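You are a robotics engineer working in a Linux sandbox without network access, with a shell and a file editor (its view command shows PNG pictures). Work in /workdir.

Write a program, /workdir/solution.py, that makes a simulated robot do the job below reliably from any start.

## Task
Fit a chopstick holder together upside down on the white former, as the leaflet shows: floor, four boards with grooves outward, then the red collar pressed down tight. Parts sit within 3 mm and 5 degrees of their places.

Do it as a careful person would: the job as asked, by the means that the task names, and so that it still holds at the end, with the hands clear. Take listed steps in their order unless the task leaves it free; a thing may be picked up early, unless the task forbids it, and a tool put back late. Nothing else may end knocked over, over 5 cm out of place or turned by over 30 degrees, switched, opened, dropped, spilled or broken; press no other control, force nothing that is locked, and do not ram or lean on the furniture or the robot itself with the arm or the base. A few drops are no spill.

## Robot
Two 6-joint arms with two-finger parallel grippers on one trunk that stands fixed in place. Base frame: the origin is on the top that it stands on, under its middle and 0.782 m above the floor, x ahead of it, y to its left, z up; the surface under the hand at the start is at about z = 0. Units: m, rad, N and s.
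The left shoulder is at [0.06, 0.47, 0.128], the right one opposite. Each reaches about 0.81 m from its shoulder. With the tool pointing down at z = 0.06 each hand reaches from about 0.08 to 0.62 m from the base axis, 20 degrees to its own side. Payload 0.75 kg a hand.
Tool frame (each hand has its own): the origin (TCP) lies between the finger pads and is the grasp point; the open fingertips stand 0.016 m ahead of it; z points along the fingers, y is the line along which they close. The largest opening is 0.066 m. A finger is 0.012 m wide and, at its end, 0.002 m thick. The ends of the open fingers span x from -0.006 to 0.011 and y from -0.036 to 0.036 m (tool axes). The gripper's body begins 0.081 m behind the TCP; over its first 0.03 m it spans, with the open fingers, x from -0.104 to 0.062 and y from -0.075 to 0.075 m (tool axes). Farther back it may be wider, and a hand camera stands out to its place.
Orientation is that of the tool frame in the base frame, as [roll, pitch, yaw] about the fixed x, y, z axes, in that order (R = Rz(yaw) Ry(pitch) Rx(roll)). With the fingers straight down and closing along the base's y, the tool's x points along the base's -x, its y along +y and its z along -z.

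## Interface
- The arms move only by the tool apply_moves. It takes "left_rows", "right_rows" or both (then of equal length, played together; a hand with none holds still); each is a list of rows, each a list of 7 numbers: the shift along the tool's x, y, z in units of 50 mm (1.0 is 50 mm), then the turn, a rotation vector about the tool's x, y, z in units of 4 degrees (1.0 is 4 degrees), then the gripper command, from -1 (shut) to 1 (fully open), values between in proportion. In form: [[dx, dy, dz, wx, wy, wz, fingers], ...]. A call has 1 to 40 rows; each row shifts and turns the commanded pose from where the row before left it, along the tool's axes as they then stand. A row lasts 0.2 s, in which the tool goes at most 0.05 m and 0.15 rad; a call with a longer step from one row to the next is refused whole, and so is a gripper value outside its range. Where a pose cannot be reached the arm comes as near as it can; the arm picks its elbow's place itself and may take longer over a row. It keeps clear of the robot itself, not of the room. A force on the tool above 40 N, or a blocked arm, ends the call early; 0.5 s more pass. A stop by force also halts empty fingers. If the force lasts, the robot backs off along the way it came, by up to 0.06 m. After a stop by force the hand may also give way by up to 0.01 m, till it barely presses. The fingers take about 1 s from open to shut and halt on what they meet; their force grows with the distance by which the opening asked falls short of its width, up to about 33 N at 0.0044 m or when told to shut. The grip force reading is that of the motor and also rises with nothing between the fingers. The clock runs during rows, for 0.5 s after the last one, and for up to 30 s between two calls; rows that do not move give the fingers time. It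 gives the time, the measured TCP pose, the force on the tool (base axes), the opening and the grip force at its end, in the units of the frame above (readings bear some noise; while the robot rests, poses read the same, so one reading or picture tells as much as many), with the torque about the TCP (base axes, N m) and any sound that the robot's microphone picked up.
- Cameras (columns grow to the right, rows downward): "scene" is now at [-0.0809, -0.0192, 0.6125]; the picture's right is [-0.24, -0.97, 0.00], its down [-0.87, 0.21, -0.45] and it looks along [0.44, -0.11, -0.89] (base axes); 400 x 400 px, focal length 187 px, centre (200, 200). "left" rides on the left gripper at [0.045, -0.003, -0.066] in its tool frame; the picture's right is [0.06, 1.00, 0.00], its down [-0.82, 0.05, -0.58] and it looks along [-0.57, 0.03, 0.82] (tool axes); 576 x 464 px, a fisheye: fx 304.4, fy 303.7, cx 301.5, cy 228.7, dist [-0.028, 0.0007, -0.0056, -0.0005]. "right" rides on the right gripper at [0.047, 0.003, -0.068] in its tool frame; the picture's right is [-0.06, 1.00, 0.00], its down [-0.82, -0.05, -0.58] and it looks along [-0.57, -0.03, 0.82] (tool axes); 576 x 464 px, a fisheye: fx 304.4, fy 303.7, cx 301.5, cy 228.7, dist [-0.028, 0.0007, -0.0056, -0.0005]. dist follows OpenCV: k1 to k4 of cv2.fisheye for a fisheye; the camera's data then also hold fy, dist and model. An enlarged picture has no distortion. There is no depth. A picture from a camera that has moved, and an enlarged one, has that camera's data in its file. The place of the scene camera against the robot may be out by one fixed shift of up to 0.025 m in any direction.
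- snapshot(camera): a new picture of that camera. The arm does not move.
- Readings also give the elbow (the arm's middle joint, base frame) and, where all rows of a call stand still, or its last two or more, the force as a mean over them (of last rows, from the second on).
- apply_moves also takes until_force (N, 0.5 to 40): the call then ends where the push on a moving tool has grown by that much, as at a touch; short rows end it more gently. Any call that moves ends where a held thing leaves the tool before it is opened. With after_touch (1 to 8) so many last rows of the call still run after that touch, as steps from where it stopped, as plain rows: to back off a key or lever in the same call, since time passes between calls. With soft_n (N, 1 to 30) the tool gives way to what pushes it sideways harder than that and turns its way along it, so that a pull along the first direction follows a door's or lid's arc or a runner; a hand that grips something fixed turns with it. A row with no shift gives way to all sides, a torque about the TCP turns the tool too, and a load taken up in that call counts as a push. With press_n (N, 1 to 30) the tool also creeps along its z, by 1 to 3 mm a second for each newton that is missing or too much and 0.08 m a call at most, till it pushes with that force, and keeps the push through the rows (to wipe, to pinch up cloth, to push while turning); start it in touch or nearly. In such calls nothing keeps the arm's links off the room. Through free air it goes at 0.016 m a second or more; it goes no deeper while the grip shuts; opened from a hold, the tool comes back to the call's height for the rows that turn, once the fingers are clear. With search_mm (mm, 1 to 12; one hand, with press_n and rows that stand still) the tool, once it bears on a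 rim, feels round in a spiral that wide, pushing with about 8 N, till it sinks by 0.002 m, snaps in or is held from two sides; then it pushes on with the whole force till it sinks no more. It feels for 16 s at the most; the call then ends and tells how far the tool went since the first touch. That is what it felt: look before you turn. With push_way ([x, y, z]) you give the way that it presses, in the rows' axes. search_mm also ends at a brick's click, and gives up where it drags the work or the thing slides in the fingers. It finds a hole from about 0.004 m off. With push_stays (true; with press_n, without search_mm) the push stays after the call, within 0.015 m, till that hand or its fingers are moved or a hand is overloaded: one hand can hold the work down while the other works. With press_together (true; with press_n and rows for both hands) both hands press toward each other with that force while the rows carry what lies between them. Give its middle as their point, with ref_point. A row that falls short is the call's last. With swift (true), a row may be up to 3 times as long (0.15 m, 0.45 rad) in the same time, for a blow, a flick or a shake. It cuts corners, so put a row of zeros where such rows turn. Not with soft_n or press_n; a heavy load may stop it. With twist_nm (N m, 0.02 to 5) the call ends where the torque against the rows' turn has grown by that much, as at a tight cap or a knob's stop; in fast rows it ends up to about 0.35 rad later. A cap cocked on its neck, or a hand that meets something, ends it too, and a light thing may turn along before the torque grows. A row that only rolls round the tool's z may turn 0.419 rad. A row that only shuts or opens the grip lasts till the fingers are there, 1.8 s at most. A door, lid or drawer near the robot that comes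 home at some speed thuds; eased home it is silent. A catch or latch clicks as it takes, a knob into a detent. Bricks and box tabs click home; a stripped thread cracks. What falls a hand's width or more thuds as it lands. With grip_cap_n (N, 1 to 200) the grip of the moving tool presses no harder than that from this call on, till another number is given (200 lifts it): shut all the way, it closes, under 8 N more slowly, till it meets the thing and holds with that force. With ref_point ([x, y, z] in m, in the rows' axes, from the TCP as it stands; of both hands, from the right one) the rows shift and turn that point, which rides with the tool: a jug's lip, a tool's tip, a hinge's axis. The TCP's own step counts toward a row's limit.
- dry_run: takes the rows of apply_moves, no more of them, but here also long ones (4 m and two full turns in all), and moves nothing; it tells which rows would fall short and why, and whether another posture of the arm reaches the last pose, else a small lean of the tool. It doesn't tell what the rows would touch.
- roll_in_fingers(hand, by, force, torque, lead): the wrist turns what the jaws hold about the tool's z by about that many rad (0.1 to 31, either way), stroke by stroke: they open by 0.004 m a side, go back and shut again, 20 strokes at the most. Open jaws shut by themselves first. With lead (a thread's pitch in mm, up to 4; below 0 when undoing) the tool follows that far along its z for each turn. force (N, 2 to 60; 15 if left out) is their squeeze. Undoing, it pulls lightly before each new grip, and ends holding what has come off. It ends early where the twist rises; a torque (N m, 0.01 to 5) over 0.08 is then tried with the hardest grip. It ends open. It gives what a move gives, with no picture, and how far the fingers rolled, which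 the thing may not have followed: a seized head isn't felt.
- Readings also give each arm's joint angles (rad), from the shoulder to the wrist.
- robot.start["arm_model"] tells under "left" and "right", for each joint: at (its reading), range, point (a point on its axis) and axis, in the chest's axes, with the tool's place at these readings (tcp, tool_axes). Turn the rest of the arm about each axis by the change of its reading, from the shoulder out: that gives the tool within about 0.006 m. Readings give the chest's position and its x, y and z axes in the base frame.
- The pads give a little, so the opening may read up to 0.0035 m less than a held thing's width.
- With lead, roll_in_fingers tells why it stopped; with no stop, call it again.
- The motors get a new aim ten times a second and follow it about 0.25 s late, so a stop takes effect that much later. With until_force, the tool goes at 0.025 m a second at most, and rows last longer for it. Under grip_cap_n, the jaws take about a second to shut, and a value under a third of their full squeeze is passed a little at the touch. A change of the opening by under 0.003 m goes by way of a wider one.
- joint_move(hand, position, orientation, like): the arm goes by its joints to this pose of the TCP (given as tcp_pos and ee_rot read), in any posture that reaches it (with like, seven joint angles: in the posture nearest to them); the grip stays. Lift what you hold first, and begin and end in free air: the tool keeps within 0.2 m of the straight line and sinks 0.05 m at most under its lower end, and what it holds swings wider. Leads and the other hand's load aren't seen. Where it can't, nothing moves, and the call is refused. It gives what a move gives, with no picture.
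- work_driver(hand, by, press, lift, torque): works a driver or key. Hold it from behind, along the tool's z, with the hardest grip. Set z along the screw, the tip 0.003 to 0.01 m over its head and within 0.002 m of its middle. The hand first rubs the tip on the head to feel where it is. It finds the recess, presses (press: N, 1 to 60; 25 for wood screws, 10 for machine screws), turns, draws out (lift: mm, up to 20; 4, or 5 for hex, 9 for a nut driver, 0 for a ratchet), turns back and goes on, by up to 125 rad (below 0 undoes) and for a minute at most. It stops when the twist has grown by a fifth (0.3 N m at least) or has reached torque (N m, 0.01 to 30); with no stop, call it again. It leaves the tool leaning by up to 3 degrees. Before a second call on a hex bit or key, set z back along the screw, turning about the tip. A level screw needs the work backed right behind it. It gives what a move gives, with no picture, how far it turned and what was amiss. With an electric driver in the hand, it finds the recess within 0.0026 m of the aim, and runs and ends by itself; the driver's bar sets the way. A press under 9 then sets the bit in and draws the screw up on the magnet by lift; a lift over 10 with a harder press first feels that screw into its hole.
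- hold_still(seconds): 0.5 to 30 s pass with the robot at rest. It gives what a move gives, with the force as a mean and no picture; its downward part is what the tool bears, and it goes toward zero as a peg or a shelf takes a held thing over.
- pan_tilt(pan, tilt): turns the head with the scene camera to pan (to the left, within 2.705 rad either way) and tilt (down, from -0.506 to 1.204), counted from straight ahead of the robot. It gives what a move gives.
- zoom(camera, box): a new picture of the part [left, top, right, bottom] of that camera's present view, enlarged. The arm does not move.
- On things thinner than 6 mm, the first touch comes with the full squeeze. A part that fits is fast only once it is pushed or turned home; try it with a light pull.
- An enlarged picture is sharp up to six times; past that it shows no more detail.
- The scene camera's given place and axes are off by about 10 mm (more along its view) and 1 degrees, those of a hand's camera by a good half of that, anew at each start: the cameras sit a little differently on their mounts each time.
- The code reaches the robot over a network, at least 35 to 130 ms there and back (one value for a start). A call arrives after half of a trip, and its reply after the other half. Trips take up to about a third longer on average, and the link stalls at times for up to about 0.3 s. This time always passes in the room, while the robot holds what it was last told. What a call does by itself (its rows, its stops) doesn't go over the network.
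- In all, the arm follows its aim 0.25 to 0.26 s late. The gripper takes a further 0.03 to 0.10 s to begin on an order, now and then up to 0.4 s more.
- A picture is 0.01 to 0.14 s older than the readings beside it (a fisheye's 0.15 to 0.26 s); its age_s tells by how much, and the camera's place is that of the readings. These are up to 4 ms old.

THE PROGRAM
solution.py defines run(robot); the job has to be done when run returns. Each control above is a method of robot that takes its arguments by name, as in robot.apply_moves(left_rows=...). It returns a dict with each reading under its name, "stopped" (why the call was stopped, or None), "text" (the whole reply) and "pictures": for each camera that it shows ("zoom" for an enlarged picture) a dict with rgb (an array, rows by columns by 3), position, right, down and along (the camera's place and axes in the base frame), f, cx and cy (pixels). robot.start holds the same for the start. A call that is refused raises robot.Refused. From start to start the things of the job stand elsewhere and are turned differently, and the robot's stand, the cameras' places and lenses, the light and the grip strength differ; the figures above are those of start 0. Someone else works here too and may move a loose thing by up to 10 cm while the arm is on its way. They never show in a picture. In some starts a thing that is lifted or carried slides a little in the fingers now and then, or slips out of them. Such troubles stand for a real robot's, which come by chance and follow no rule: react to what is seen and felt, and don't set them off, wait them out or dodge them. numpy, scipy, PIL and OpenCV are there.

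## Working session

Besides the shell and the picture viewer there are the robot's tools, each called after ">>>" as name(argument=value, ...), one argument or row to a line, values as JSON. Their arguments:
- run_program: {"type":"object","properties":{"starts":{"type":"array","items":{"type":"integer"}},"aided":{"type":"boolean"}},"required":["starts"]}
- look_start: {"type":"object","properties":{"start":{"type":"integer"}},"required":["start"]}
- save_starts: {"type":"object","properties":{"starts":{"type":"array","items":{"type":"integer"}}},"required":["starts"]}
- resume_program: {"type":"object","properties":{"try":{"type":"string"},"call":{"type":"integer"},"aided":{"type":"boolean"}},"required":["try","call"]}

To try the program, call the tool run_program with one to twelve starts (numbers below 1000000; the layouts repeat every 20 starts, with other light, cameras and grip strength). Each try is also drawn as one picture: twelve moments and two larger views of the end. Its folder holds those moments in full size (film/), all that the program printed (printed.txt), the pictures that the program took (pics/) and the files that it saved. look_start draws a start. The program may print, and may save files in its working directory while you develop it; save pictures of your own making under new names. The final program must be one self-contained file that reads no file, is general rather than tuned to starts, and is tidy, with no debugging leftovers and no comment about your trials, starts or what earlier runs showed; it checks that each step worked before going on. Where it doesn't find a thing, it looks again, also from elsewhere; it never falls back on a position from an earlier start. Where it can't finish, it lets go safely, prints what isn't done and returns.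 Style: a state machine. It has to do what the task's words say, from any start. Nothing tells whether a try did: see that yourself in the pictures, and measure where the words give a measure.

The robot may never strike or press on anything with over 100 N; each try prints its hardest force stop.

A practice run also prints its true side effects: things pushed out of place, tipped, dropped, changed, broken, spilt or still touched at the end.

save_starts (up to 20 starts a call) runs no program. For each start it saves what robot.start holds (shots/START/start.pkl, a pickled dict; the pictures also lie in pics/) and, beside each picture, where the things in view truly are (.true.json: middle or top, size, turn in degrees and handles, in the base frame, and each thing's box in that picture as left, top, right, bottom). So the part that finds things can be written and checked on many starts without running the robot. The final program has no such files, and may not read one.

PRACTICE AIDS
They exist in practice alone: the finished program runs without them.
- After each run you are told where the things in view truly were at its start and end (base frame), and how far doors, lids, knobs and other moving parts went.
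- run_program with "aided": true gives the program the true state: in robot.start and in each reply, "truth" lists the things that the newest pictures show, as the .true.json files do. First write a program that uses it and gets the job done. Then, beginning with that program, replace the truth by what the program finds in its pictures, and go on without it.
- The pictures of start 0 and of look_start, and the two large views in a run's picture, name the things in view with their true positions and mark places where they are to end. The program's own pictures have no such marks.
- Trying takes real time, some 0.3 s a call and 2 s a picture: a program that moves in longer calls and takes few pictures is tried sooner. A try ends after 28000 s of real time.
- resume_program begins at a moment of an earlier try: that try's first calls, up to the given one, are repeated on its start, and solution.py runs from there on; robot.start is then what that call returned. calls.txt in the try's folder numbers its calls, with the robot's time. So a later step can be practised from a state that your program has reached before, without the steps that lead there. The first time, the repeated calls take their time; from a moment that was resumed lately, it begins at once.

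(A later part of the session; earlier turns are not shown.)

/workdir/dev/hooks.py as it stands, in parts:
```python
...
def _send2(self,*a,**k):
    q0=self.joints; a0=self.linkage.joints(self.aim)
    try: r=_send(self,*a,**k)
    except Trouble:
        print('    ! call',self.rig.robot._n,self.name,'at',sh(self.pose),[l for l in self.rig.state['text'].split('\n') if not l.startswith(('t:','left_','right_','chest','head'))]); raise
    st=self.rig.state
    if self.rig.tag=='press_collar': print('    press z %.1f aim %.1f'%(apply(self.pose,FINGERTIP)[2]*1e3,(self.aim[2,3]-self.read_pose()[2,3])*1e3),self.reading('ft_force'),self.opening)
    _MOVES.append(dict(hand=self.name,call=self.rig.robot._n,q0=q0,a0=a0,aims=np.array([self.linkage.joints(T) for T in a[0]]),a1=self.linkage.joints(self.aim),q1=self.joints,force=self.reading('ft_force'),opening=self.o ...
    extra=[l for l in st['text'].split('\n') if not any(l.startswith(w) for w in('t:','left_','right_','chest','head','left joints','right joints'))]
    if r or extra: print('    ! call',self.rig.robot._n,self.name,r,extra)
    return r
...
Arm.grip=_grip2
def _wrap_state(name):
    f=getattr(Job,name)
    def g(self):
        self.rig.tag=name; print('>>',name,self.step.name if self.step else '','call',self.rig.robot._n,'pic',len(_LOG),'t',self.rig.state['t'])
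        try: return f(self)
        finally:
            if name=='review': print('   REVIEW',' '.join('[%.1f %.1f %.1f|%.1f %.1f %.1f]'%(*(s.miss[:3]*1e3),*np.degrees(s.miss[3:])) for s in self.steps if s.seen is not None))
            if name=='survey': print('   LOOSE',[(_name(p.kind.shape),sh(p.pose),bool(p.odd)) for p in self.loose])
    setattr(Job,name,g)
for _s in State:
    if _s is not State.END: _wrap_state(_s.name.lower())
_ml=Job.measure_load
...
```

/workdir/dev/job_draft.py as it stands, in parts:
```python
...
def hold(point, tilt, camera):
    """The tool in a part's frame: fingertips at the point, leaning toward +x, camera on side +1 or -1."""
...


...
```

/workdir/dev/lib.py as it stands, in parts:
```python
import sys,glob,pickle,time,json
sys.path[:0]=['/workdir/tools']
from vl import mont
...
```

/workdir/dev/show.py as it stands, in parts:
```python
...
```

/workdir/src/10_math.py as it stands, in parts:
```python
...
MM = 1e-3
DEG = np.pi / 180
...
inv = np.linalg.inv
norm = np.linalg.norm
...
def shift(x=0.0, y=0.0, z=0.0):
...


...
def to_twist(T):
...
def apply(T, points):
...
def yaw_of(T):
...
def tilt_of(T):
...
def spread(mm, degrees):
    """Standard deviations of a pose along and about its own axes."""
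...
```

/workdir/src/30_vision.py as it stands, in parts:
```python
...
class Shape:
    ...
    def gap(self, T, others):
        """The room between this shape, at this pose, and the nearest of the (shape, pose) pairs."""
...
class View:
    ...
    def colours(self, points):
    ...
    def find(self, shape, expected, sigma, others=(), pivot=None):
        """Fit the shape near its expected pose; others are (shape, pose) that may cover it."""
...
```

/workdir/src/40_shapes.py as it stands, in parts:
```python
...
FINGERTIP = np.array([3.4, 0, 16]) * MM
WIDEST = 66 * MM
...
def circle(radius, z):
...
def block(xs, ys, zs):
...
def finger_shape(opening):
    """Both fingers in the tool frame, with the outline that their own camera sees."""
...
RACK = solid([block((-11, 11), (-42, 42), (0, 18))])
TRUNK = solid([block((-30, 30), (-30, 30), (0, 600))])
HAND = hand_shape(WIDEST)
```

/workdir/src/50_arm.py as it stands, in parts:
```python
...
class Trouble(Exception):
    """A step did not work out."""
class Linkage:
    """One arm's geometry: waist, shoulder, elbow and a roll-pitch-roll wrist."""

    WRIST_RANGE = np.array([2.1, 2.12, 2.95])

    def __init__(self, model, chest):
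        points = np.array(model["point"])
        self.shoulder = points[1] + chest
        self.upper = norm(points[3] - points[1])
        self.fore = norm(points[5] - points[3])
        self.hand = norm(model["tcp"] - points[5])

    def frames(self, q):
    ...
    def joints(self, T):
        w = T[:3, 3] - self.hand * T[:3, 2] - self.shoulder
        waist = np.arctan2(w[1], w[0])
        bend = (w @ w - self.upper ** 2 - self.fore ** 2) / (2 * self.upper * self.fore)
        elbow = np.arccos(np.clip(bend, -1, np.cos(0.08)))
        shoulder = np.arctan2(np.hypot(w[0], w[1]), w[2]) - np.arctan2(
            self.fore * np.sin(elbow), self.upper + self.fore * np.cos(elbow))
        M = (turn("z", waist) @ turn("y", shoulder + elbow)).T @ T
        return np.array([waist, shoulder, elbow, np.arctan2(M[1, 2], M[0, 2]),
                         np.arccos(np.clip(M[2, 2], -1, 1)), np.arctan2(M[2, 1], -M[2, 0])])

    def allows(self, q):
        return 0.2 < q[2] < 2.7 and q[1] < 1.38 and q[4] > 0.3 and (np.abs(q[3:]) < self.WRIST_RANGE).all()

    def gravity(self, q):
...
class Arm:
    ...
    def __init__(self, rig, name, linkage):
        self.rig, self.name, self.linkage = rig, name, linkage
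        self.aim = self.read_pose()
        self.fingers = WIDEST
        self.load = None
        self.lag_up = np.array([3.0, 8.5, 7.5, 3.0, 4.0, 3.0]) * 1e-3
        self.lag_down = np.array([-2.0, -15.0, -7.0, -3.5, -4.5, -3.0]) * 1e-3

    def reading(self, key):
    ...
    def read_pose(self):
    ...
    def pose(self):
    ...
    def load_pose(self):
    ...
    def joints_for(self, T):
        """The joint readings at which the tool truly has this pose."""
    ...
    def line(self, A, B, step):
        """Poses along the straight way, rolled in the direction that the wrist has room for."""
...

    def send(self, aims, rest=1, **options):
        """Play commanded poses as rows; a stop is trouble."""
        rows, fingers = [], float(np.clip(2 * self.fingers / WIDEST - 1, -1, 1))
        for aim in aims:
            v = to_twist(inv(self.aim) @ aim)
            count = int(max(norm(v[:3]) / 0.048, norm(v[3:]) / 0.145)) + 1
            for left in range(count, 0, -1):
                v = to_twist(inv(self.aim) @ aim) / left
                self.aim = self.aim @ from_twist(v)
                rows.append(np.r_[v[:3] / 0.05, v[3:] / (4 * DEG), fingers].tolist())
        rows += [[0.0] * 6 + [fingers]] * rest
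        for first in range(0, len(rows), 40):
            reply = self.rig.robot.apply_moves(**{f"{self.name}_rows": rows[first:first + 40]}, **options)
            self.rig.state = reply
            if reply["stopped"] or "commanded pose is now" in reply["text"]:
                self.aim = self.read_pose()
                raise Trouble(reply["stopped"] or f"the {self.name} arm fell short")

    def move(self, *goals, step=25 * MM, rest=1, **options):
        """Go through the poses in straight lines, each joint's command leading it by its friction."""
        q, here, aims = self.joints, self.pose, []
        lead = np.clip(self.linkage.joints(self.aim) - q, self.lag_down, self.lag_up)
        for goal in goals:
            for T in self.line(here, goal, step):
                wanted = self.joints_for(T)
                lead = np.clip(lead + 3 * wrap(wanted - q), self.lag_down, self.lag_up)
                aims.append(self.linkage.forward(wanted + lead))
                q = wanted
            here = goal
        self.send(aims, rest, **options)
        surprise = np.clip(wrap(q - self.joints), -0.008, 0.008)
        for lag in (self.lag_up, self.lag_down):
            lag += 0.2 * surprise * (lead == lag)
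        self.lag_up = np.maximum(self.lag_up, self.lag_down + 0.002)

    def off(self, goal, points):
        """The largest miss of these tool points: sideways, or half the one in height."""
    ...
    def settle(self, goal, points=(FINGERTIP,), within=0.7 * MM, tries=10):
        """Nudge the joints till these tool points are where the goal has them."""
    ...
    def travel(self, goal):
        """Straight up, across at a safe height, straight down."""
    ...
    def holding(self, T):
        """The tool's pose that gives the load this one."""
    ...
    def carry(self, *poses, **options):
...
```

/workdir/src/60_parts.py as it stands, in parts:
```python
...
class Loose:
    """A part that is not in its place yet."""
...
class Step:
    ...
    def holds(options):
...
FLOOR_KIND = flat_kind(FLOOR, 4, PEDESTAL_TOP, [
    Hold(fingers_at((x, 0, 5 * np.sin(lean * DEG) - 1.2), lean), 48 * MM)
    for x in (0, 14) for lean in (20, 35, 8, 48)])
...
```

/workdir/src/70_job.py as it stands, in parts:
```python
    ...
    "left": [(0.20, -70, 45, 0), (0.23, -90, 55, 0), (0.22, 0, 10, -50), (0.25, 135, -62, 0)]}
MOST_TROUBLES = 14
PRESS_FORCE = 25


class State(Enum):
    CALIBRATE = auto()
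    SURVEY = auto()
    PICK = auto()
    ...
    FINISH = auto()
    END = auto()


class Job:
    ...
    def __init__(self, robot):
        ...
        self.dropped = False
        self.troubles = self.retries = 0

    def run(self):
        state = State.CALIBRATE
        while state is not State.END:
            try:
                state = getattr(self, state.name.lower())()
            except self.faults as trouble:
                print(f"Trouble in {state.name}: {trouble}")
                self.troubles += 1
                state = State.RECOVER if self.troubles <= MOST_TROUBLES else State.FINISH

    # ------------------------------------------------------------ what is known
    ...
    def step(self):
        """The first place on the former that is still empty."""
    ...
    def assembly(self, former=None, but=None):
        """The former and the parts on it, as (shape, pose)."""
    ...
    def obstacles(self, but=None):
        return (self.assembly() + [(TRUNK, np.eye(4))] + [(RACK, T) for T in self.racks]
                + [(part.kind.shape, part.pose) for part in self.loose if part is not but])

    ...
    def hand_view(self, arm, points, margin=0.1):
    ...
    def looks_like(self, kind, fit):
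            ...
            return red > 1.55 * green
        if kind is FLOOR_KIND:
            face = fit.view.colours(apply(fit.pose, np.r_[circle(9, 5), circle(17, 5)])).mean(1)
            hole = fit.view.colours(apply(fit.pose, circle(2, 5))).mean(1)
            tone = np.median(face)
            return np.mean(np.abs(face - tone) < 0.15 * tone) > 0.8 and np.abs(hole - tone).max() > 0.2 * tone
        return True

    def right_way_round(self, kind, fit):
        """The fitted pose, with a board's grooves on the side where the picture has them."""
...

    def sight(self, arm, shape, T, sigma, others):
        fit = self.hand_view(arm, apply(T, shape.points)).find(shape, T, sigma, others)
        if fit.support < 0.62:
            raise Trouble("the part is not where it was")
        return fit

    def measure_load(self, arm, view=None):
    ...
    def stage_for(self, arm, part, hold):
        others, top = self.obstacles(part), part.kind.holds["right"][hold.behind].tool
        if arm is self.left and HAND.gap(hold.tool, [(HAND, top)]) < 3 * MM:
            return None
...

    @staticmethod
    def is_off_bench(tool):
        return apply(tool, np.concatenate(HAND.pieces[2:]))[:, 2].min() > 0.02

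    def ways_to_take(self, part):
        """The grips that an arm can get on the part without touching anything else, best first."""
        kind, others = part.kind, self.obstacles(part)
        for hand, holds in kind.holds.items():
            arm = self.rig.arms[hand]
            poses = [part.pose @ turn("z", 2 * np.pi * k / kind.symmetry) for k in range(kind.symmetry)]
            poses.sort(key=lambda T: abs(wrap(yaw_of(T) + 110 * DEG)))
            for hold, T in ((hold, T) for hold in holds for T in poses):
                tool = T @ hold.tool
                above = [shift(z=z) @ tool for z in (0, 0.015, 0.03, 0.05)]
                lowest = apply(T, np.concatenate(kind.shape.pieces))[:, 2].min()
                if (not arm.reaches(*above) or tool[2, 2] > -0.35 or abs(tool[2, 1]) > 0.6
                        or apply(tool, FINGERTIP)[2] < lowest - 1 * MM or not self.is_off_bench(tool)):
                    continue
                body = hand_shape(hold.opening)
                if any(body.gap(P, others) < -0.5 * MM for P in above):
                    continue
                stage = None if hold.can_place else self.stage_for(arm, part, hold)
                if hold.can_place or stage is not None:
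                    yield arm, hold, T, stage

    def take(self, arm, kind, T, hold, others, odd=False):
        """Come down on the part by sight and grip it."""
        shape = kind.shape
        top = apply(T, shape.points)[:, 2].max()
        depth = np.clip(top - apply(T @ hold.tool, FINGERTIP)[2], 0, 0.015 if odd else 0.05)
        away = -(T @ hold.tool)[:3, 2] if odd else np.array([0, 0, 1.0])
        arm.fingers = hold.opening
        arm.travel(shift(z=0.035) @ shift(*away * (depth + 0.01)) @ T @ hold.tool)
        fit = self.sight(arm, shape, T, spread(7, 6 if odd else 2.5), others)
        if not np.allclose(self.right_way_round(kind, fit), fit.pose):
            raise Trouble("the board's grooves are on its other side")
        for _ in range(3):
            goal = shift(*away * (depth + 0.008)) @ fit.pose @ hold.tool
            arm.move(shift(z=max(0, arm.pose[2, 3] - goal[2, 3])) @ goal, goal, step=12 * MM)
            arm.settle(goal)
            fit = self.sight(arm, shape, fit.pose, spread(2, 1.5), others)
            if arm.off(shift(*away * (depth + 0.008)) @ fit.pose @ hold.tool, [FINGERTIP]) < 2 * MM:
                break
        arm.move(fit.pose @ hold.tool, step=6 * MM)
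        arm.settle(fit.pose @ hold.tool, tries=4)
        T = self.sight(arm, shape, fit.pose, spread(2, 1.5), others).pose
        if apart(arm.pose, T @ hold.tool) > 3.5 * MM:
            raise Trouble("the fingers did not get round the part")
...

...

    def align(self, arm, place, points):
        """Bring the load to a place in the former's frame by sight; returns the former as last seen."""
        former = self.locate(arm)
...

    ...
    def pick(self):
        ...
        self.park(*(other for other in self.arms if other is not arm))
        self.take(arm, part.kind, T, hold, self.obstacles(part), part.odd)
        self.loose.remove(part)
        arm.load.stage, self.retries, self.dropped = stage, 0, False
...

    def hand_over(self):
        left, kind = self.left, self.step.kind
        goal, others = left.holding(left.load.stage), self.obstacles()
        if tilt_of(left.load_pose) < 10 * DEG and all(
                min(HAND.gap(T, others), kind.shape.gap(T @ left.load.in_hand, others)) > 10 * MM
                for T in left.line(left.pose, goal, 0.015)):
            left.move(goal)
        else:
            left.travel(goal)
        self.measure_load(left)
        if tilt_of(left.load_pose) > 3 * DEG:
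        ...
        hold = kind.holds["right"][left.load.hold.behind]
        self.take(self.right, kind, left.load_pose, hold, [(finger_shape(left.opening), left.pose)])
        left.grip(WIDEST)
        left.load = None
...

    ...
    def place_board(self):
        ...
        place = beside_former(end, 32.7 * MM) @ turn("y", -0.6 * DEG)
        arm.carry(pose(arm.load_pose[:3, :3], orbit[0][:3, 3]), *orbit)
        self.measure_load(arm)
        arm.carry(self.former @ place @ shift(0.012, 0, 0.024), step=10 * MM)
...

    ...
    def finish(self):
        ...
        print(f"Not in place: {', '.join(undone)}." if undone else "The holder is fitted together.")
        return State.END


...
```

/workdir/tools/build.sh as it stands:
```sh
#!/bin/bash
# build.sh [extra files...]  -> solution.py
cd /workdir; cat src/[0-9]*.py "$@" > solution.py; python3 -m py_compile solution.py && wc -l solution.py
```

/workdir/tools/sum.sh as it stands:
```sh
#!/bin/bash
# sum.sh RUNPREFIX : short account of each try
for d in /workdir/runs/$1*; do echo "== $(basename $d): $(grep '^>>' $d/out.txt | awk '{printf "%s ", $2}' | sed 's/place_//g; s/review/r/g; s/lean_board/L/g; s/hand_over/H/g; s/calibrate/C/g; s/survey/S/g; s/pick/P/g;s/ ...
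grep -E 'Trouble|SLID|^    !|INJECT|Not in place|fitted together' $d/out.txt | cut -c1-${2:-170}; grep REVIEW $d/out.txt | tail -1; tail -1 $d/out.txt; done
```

```bash
cd /workdir && cat > tools/rep.py <<'E'
def rep(p,*pairs):
    p='/workdir/'+p; s=open(p).read()
    for a,b in zip(pairs[::2],pairs[1::2]):
        assert s.count(a)==1,(s.count(a),a)
        s=s.replace(a,b)
    open(p,'w').write(s)
E
cat > /tmp/e.py <<'E'
import sys; sys.path.insert(0,'/workdir/tools')
from rep import rep
rep('src/50_arm.py',
'''    WRIST_RANGE = np.array([2.1, 2.12, 2.95])
''','''    LOWEST = np.array([-3.0, -1.55, 0.2, -2.2, 0.25, -3.0])
    HIGHEST = np.array([3.0, 1.41, 2.8, 2.2, 2.18, 3.0])
''',
'np.clip(bend, -1, np.cos(0.08))','np.clip(bend, -1, np.cos(self.LOWEST[2]))',
'''        return 0.2 < q[2] < 2.7 and q[1] < 1.38 and q[4] > 0.3 and (np.abs(q[3:]) < self.WRIST_RANGE).all()
''','''        return ((q > self.LOWEST + 0.04) & (q < self.HIGHEST - 0.04)).all()
''',
'''np.array([3.0, 8.5, 7.5, 3.0, 4.0, 3.0])''','''np.array([2.0, 3.0, 0.5, 3.0, 3.0, 3.5])''',
'''np.array([-2.0, -15.0, -7.0, -3.5, -4.5, -3.0])''','''np.array([-2.0, -18.0, -14.0, -4.5, -6.0, -3.5])''',
'''    def send(self, aims, rest=1, **options):
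''','''    def take_aim(self):
        """Command the pose that the arm has, so that it is known where the rows begin."""
        self.aim = self.read_pose()
        self.rig.state = self.rig.robot.joint_move(
            hand=self.name, position=self.reading("tcp_pos"), orientation=self.reading("ee_rot"),
            like=self.reading("joint angles"))
        self.aim_known = True

    def send(self, aims, rest=1, **options):
''',
'''        rows, fingers = [], float(''','''        if not self.aim_known:
            self.take_aim()
        rows, fingers = [], float(''',
'''            if reply["stopped"] or "commanded pose is now" in reply["text"]:
                self.aim = self.read_pose()
''','''            if reply["stopped"] or "out of reach" in reply["text"]:
                self.aim, self.aim_known = self.read_pose(), "commanded pose is now" in reply["text"]
''',
'''        self.aim = self.read_pose()
        self.fingers = WIDEST
''','''        self.aim, self.aim_known = self.read_pose(), False
        self.fingers = WIDEST
''',
'''                wanted = self.joints_for(T)
                lead = np.clip(lead + 3''','''                wanted = np.clip(self.joints_for(T), Linkage.LOWEST, Linkage.HIGHEST)
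                lead = np.clip(lead + 3''',
)
rep('src/50_arm.py','''        self.aim = self.read_pose()
        self.rig.state = self.rig.robot.joint_move(''','''        self.aim, self.aim_known = self.read_pose(), True
        self.rig.state = self.rig.robot.joint_move(''','''            like=self.reading("joint angles"))
        self.aim_known = True
''','''            like=self.reading("joint angles"))
''')
rep('src/70_job.py',
'''        return (self.assembly() + [(TRUNK, np.eye(4))] + [(RACK, T) for T in self.racks]
''','''        return (self.assembly() + [(RACK, T) for T in self.racks]
''',
'''        others, top = self.obstacles(part), part.kind.holds["right"][hold.behind].tool
''','''        others = self.obstacles(part) + [(TRUNK, np.eye(4))]
        top = part.kind.holds["right"][hold.behind].tool
''',
'''        if kind is FLOOR_KIND:
            face = fit.view.colours(apply(fit.pose, np.r_[circle(9, 5), circle(17, 5)])).mean(1)
            hole = fit.view.colours(apply(fit.pose, circle(2, 5))).mean(1)
            tone = np.median(face)
            return np.mean(np.abs(face - tone) < 0.15 * tone) > 0.8 and np.abs(hole - tone).max() > 0.2 * tone
        return True
''','''        if kind is FLOOR_KIND:
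            face = fit.view.colours(apply(fit.pose, np.r_[circle(9, 5), circle(17, 5)])).mean(1)
            hole = fit.view.colours(apply(fit.pose, circle(2, 5))).mean(1)
            tone = np.median(face)
            return np.mean(np.abs(face - tone) < 0.15 * tone) > 0.8 and np.abs(hole - tone).max() > 0.2 * tone
        red, green, blue = fit.view.colours(apply(fit.pose, block([0], (-15, 0, 15), (48, 66, 84, 100)))).T
        return np.mean((red > 1.55 * blue) & (green > 1.15 * blue)) > 0.6
''',
'''    def sight(self, arm, shape, T, sigma, others):
        fit = self.hand_view(arm, apply(T, shape.points)).find(shape, T, sigma, others)
        if fit.support < 0.62:
            raise Trouble("the part is not where it was")
        return fit
''','''    def sight(self, arm, shape, T, sigma, others):
        fit = self.hand_view(arm, apply(T, shape.points)).find(shape, T, sigma, others)
        if fit.support < 0.62:
            raise Trouble("the part is not where it was")
        return fit
''',
'''    def take(self, arm, kind, T, hold, others, odd=False):
        """Come down on the part by sight and grip it."""
        shape = kind.shape
        top = apply(T, shape.points)[:, 2].max()
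        depth = np.clip(top - apply(T @ hold.tool, FINGERTIP)[2], 0, 0.015 if odd else 0.05)
        away = -(T @ hold.tool)[:3, 2] if odd else np.array([0, 0, 1.0])
        arm.fingers = hold.opening
        arm.travel(shift(z=0.035) @ shift(*away * (depth + 0.01)) @ T @ hold.tool)
        fit = self.sight(arm, shape, T, spread(7, 6 if odd else 2.5), others)
        if not np.allclose(self.right_way_round(kind, fit), fit.pose):
            raise Trouble("the board's grooves are on its other side")
        for _ in range(3):
            goal = shift(*away * (depth + 0.008)) @ fit.pose @ hold.tool
            arm.move(shift(z=max(0, arm.pose[2, 3] - goal[2, 3])) @ goal, goal, step=12 * MM)
            arm.settle(goal)
            fit = self.sight(arm, shape, fit.pose, spread(2, 1.5), others)
            if arm.off(shift(*away * (depth + 0.008)) @ fit.pose @ hold.tool, [FINGERTIP]) < 2 * MM:
                break
        arm.move(fit.pose @ hold.tool, step=6 * MM)
        arm.settle(fit.pose @ hold.tool, tries=4)
        T = self.sight(arm, shape, fit.pose, spread(2, 1.5), others).pose
''','''    @staticmethod
    def stand_off(part, hold):
        """The shift from the grip to where the fingertips are just clear of the part."""
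        tool = part.pose @ hold.tool
        depth = apply(part.pose, part.kind.shape.points)[:, 2].max() - apply(tool, FINGERTIP)[2]
        if part.odd:
            return shift(*-tool[:3, 2] * (np.clip(depth, 0, 0.015) + 0.008))
        return shift(z=np.clip(depth, 0, 0.05) + 0.008)

    def hover(self, arm, part, hold, others):
        """Go above the grip and see from there how the part rests."""
        arm.fingers = hold.opening
        arm.travel(shift(z=0.037) @ self.stand_off(part, hold) @ part.pose @ hold.tool)
        fit = self.sight(arm, part.kind.shape, part.pose, spread(7, 6 if part.odd else [2.5, 2.5, 4]), others)
        return self.right_way_round(part.kind, fit)

    def take(self, arm, part, hold, others):
        """Come down on the part by sight and grip it."""
        shape, T, stand_off = part.kind.shape, part.pose, self.stand_off(part, hold)
        for _ in range(3):
            goal = stand_off @ T @ hold.tool
            arm.move(shift(z=max(0, arm.pose[2, 3] - goal[2, 3])) @ goal, goal, step=12 * MM)
            arm.settle(goal)
            T = self.sight(arm, shape, T, spread(2, 1.5), others).pose
            if arm.off(stand_off @ T @ hold.tool, [FINGERTIP]) < 2 * MM:
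                break
        arm.move(T @ hold.tool, step=6 * MM)
        arm.settle(T @ hold.tool, tries=4)
        T = self.sight(arm, shape, T, spread(2, 1.5), others).pose
''',
'''        self.take(arm, part.kind, T, hold, self.obstacles(part), part.odd)
''','''        part.pose, others = T, self.obstacles(part)
        part.pose = self.hover(arm, part, hold, others)
        if norm(to_twist(inv(T) @ part.pose)[3:]) > 30 * DEG:
            return State.PICK
        self.take(arm, part, hold, others)
''',
'''        left, kind = self.left, self.step.kind
        goal, others = left.holding(left.load.stage), self.obstacles()
        if tilt_of(left.load_pose) < 10 * DEG and all(
                min(HAND.gap(T, others), kind.shape.gap(T @ left.load.in_hand, others)) > 10 * MM
                for T in left.line(left.pose, goal, 0.015)):
            left.move(goal)
        else:
            left.travel(goal)
''','''        left, kind = self.left, self.step.kind
        self.transport(left, left.load.stage)
''',
'''        self.take(self.right, kind, left.load_pose, hold, [(finger_shape(left.opening), left.pose)])
''','''        part, others = Loose(kind, left.load_pose, False), [(finger_shape(left.opening), left.pose)]
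        part.pose = self.hover(self.right, part, hold, others)
        if abs(yaw_of(inv(left.load_pose) @ part.pose)) > 30 * DEG:
            raise Trouble("the board's grooves are on its other side")
        self.take(self.right, part, hold, others)
''',
'''    def align(self, arm, place, points):
''','''    def transport(self, arm, T):
        """Carry an upright load straight to a pose where the way is free, else over the top."""
        load, goal, others = arm.load, arm.holding(T), self.obstacles()
        if tilt_of(arm.load_pose) < 20 * DEG and all(
                min(HAND.gap(P, others), load.shape.gap(P @ load.in_hand, others)) > 10 * MM
                for P in arm.line(arm.pose, goal, 0.015)):
            arm.move(goal)
        else:
            arm.travel(goal)

    def align(self, arm, place, points):
''',
'''        arm.carry(pose(arm.load_pose[:3, :3], orbit[0][:3, 3]), *orbit)
''','''        if norm(held[:2, 3]) > 0.08:
            self.transport(arm, pose(arm.load_pose[:3, :3], orbit[0][:3, 3]))
        arm.carry(pose(arm.load_pose[:3, :3], orbit[0][:3, 3]), *orbit)
''',
'''        state = State.CALIBRATE
        while state is not State.END:
            try:
                state = getattr(self, state.name.lower())()
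            except self.faults as trouble:
                print(f"Trouble in {state.name}: {trouble}")
                self.troubles += 1
                state = State.RECOVER if self.troubles <= MOST_TROUBLES else State.FINISH
''','''        state, troubles = State.CALIBRATE, 0
        for _ in range(MOST_STATES):
            if state is State.FINISH or troubles > MOST_TROUBLES:
                break
            try:
                state = getattr(self, state.name.lower())()
            except self.faults as trouble:
                print(f"Trouble in {state.name}: {trouble}")
                state, troubles = State.RECOVER, troubles + 1
        self.finish()
''',
'''        self.troubles = self.retries = 0
''','''        self.retries = 0
''',
'''    END = auto()
''','',
'''        return State.END
''','',
'''MOST_TROUBLES = 14
''','''MOST_TROUBLES = 14
MOST_STATES = 200
''')
rep('dev/hooks.py','''    if _s is not State.END: _wrap_state''','''    _wrap_state''',"'left joints','right joints'","'left joints','right joints'")
E
python3 /tmp/e.py && bash tools/build.sh dev/hooks.py
```

```text
1667 solution.py
```

>>> run_program(
  starts=[2],
  aided=true,
)

```text
start 2: the program ran to its end; ended at 1068 s after 684 calls; force stops 0; side effects: none; picture: runs/015_start2/film.png
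truly, at the start (base frame, m): narrow side board middle [0.23, 0.092, 0.068], turned -84.0 degrees; narrow side board middle [0.385, -0.34, 0.068], turned -92.0 degrees; wide side board middle [0.389, 0.108, 0.068], turned -84.0 degrees; wide side board middle [0.31, 0.1, 0.068], turned -84.0 degrees; floor piece middle [0.265, 0.0, 0.028], turned -84.0 degrees; clamping collar middle [0.238, -0.398, 0.018], turned 82.0 degrees; gluing former middle [0.325, -0.15, 0.06], turned -90.0 degrees; rough wooden holder middle [0.285, 0.27, 0.032], turned -160.0 degrees; rough wooden holder middle [0.37, 0.29, 0.032], turned -162.0 degrees; parts board middle [0.31, 0.055, 0.014], turned -84.0 degrees; rough wooden holder middle [0.455, 0.315, 0.032], turned -157.0 degrees; holder leaflet middle [0.601, -0.072, 0.133], turned -83.0 degrees; parts board middle [0.3, -0.372, 0.014], turned -92.0 degrees; rough wooden holder middle [0.58, 0.25, 0.059], turned -62.0 degrees; rough wooden holder middle [0.35, 0.44, 0.032], turned -110.0 degrees; rough wooden holder middle [0.525, -0.381, 0.059], turned -82.0 degrees
truly, at the end (base frame, m): narrow side board middle [0.32, -0.193, 0.071], turned 0.0 degrees; narrow side board middle [0.322, -0.107, 0.073], turned -180.0 degrees; wide side board middle [0.389, 0.108, 0.068], turned -84.0 degrees; wide side board middle [0.31, 0.1, 0.068], turned -84.0 degrees; floor piece middle [0.325, -0.15, 0.116], turned -90.0 degrees; clamping collar middle [0.238, -0.398, 0.018], turned 82.0 degrees; grinder switch middle [0.448, -0.596, 0.068], slid to -0.0 (shut 0.0, open 0.012); speed dial middle [0.339, -0.618, 0.025], turned to 90.0 degrees (shut 0.0, open 180.0); angle grinder middle [0.414, -0.587, 0.034], turned -4.0 degrees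; parts board middle [0.3, -0.372, 0.014], turned -92.0 degrees; rough wooden holder middle [0.35, 0.44, 0.032], turned -110.0 degrees; rough wooden holder middle [0.285, 0.27, 0.032], turned -160.0 degrees; mounted sanding disc middle [0.535, -0.522, 0.05], turned -4.0 degrees; sanding pad middle [0.535, -0.533, 0.049], turned to -0.0 degrees (shut 0.0, open 360.0); rough wooden holder middle [0.37, 0.29, 0.032], turned -162.0 degrees; rough wooden holder middle [0.525, -0.381, 0.059], turned -82.0 degrees
truly, parts that move: grinder switch slides from 0 (shut) to 12 (open) mm: -0 at the start, -0 to -0 on the way, -0 at the end; sanding pad turns from 0 (shut) to 360 (open) degrees: -0 at the start, -0 to -0 on the way, -0 at the end; speed dial turns from 0 (shut) to 180 (open) degrees: 90 at the start, 90 to 90 on the way, 90 at the end
```

```bash
cd /workdir && bash tools/sum.sh 015
```

```text
== 015_start2: C S P floor r P board r L r P stand_up P board REC board REC board REC r S P REC r S P REC r S P REC r S P REC r S P REC r S P REC r S P REC r S P REC r S P REC r S P REC r S P REC r S P finish 
   SLID NARROW pic 63 [-0.12 -0.02 -0.09] [-0.01 -2.88  0.05] tips now [  0.68   0.11 106.19]
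Trouble in PLACE_BOARD: the part would not line up with its place
Trouble in PLACE_BOARD: the part would not line up with its place
   SLID NARROW pic 82 [ 0.37 -0.04 -4.62] [ 0.79 -1.19  0.66] tips now [  1.67  -0.04 102.17]
   SLID NARROW pic 83 [ 0.04 -0.03 -6.97] [ 0.88 -1.12 -0.07] tips now [ 1.71 -0.07 95.2 ]
   SLID NARROW pic 84 [-0.45  0.02 -7.91] [ 0.9  -0.98 -0.33] tips now [ 1.26 -0.05 87.29]
Trouble in PLACE_BOARD: the board would not stand
Trouble in PICK: the part is not where it was
Trouble in PICK: the part is not where it was
Trouble in PICK: the part is not where it was
Trouble in PICK: the part is not where it was
Trouble in PICK: the part is not where it was
Trouble in PICK: the part is not where it was
Trouble in PICK: the part is not where it was
Trouble in PICK: the part is not where it was
Trouble in PICK: the part is not where it was
Trouble in PICK: the part is not where it was
Trouble in PICK: the part is not where it was
Trouble in PICK: the part is not where it was
Not in place: right narrow board, left narrow board, near wide board, far wide board, collar.
   REVIEW [0.2 0.9 0.1|0.2 0.2 -0.1]
cpu 343 s, 323 pictures
```

```bash
cd /workdir && grep -v '^    \. pic' runs/015_start2/out.txt | cut -c1-420 | awk 'NR==3 || (NR>36 && NR<128)'; python3 dev/show.py 015_start2 "[50,53,57,60,63,66,81,84,87]" 3 400
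```

```text
   LOOSE [('FLOOR', '[263.3 -2.0 26.1 | 0.2 -0.1 5.6]', False), ('NARROW', '[230.3 91.2 8.5 | 0.0 0.3 -174.4]', False), ('NARROW', '[386.7 -344.6 8.2 | -0.3 0.1 178.4]', False), ('WIDE', '[309.8 98.8 9.9 | 0.3 0.4 -174.3]', False), ('WIDE', '[389.8 106.4 10.0 | 0.5 0.1 -174.4]', False), ('COLLAR', '[235.8 -401.4 10.9 | -0.0 0.0 82.5]', False)]
   REVIEW [0.1 1.0 0.0|0.2 0.2 -0.2] [0.2 2.1 -0.2|-0.4 0.2 -0.1]
>> pick left narrow board call 116 pic 43 t 177.6
    ~ settle right 1.7 -> 0.5 in 1 call 120
    ~ settle right 1.0 -> 0.5 in 3 call 125
    # grip right 48.1 F 32.2 moved [0.4 0.1 -0.2 | -0.0 0.0 0.0] call 127
>> stand_up left narrow board call 129 pic 47 t 195.5
    = held vs seat [-98.4 0.6 30.6 | -4.9 0.6 -179.9] [1.4, 0.1, 2.6]
    ~ settle right 2.2 -> 0.5 in 3 call 136
    = held vs seat [-89.6 -0.7 18.4 | 4.2 -0.3 179.8] [-2.3, 0.7, 0.5]
    ~ settle right 1.3 -> 0.3 in 4 call 142
    = held vs seat [-90.7 0.1 17.5 | 6.4 0.5 179.3] [-0.4, -0.1, 1.8]
    ~ settle right 0.9 -> 0.4 in 1 call 145
    = held vs seat [-90.1 -1.5 18.4 | -4.7 -0.4 -179.9] [-1.2, 0.3, 0.1]
    ~ settle right 0.9 -> 0.7 in 2 call 149
    = held vs seat [-90.0 1.0 20.0 | 4.6 0.7 179.9] [-1.9, -0.8, 1.0]
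    ~ settle right 0.5 -> 0.5 in 0 call 151
    = held vs seat [-89.2 -1.0 5.1 | 4.9 -0.3 179.9] [-0.9, 0.1, 5.1]
    # grip right 65.7 F 0.1 moved [-0.9 -0.5 0.3 | 0.2 -0.1 0.0] call 154
>> pick left narrow board call 155 pic 53 t 231.1
    ~ settle right 0.5 -> 0.5 in 0 call 158
    ~ settle right 1.0 -> 0.9 in 3 call 163
    # grip right 47.1 F 33.4 moved [0.1 0.1 0.0 | -0.0 -0.0 -0.0] call 165
>> place_board left narrow board call 167 pic 57 t 250.6
    = held vs seat [13.8 0.6 23.5 | 0.8 2.3 -0.3] [-2.8, -3.0, -0.7]
    ~ settle right 2.8 -> 0.9 in 7 call 180
    = held vs seat [6.2 -0.9 14.2 | -0.3 0.6 0.1] [-2.6, -3.1, -1.9]
    ~ settle right 1.8 -> 0.8 in 8 call 190
    = held vs seat [6.2 -0.9 15.5 | -0.1 0.9 -0.1] [3.3, 5.9, 1.0]
    ~ settle right 1.6 -> 0.7 in 10 call 202
    = held vs seat [7.5 0.7 15.1 | -0.0 -0.2 0.1] [-2.7, 0.9, -1.8]
    ~ settle right 1.8 -> 0.9 in 7 call 211
    = held vs seat [5.7 0.3 15.3 | 0.2 1.0 -0.1] [-1.7, 3.7, -2.6]
    ~ settle right 2.0 -> 0.5 in 9 call 222
   SLID NARROW pic 63 [-0.12 -0.02 -0.09] [-0.01 -2.88  0.05] tips now [  0.68   0.11 106.19]
    = held vs seat [8.2 -0.8 13.9 | -0.1 -0.5 -0.2] [-1.3, 1.3, 1.4]
Trouble in PLACE_BOARD: the part would not line up with its place
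>> recover left narrow board call 223 pic 64 t 309.9
    # grip left 65.9 F 0.0 moved [-0.0 -0.0 -0.2 | 0.0 0.0 -0.0] call 225
>> place_board left narrow board call 227 pic 65 t 315.2
    = held vs seat [11.2 -1.6 22.5 | 0.4 2.6 -0.2] [-3.3, -4.3, -2.5]
    ~ settle right 1.3 -> 0.6 in 1 call 233
    = held vs seat [4.3 0.7 12.9 | 0.0 1.1 0.1] [1.4, 6.2, 0.2]
    ~ settle right 1.1 -> 1.4 in 10 call 245
    = held vs seat [4.0 -0.6 14.3 | -0.0 1.0 0.1] [-2.2, -0.5, -1.5]
    ~ settle right 0.9 -> 0.7 in 2 call 249
    = held vs seat [4.5 -0.1 14.4 | -0.2 1.6 0.1] [1.8, 3.6, 0.5]
    ~ settle right 0.6 -> 0.6 in 0 call 251
    = held vs seat [4.4 0.7 13.9 | 0.1 1.2 -0.1] [-4.2, -3.6, -1.5]
    ~ settle right 1.3 -> 0.4 in 6 call 259
    = held vs seat [6.0 -0.4 13.3 | -0.2 0.7 0.4] [-0.8, 0.0, -1.7]
Trouble in PLACE_BOARD: the part would not line up with its place
>> recover left narrow board call 260 pic 72 t 344.5
    # grip left 65.9 F 0.1 moved [0.1 0.0 0.1 | -0.0 -0.0 0.0] call 263
>> place_board left narrow board call 265 pic 73 t 351.9
    = held vs seat [11.7 -2.5 22.8 | 0.2 2.6 -0.1] [-3.3, -4.6, -1.8]
    ~ settle right 1.7 -> 0.4 in 1 call 271
    = held vs seat [4.2 0.1 12.9 | 0.0 1.1 -0.1] [2.0, 3.8, -0.9]
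    ~ settle right 0.6 -> 0.6 in 0 call 273
    = held vs seat [4.2 0.2 13.1 | -0.1 1.6 0.2] [-3.8, -3.8, -1.7]
    ~ settle right 0.5 -> 0.5 in 0 call 275
    = held vs seat [4.3 0.4 13.1 | 0.1 1.4 0.0] [-2.6, -4.0, -1.1]
    ~ settle right 1.5 -> 0.7 in 1 call 278
    = held vs seat [4.4 -0.5 13.7 | -0.3 1.8 0.2] [-0.2, 1.3, -0.2]
    ~ settle right 0.5 -> 0.5 in 0 call 280
    = held vs seat [4.3 -0.2 14.3 | -0.1 1.0 0.2] [-2.7, -4.9, -1.6]
    ~ settle right 3.0 -> 2.7 in 10 call 292
    = held vs seat [4.9 -0.1 9.4 | 0.4 0.8 0.6] [0.3, 0.0, 19.6]
    ~ settle right 3.1 -> 2.7 in 10 call 305
    = held vs seat [4.9 0.0 9.7 | 0.1 0.8 0.7] [0.2, 1.3, 23.5]
    ~ settle right 3.0 -> 1.4 in 10 call 318
   SLID NARROW pic 82 [ 0.37 -0.04 -4.62] [ 0.79 -1.19  0.66] tips now [  1.67  -0.04 102.17]
    = held vs seat [4.7 0.6 9.2 | 0.6 0.7 0.7] [-0.3, 3.3, 21.6]
    ~ settle right 2.4 -> 0.6 in 6 call 327
   SLID NARROW pic 83 [ 0.04 -0.03 -6.97] [ 0.88 -1.12 -0.07] tips now [ 1.71 -0.07 95.2 ]
    = held vs seat [4.8 0.5 9.2 | 0.6 0.6 0.1] [1.0, 3.5, 19.9]
    ~ settle right 2.5 -> 0.7 in 3 call 333
   SLID NARROW pic 84 [-0.45  0.02 -7.91] [ 0.9  -0.98 -0.33] tips now [ 1.26 -0.05 87.29]
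    = held vs seat [5.1 0.9 9.8 | 0.5 0.9 -0.2] [0.8, 5.4, 18.7]
Trouble in PLACE_BOARD: the board would not stand
>> recover left narrow board call 335 pic 85 t 418.1
    # grip left 65.9 F 0.1 moved [-0.1 -0.1 -0.2 | 0.0 -0.0 -0.0] call 337
    ~ settle right 3.0 -> 0.7 in 2 call 342
    # grip right 65.9 F 0.0 moved [11.2 0.0 7.0 | -0.8 1.5 0.4] call 344
>> review left narrow board call 348 pic 87 t 443.8
   REVIEW [0.2 1.2 0.2|0.1 0.3 -0.1]
>> survey right narrow board call 350 pic 88 t 449.1
   LOOSE [('WIDE', '[309.8 98.8 9.9 | 0.3 0.3 -174.3]', False), ('WIDE', '[389.9 106.4 9.9 | 0.4 0.0 -174.4]', False), ('COLLAR', '[235.8 -401.3 11.0 | 0.0 0.0 82.5]', False), ('NARROW', '[577.1 251.7 48.3 | -147.6 -35.8 -73.0]', True), ('NARROW', '[473.4 -309.1 5.1 | 61.2 35.0 -155.0]', True), ('NARROW', '[243.7 82.0 2.2 | 43.5 5.5 -168.4]', True)]
>> pick right narrow board call 368 pic 105 t 454.2
    ~ settle right 36.5 -> 0.3 in 3 call 374
Trouble in PICK: the part is not where it was
>> recover right narrow board call 375 pic 107 t 497.4
```

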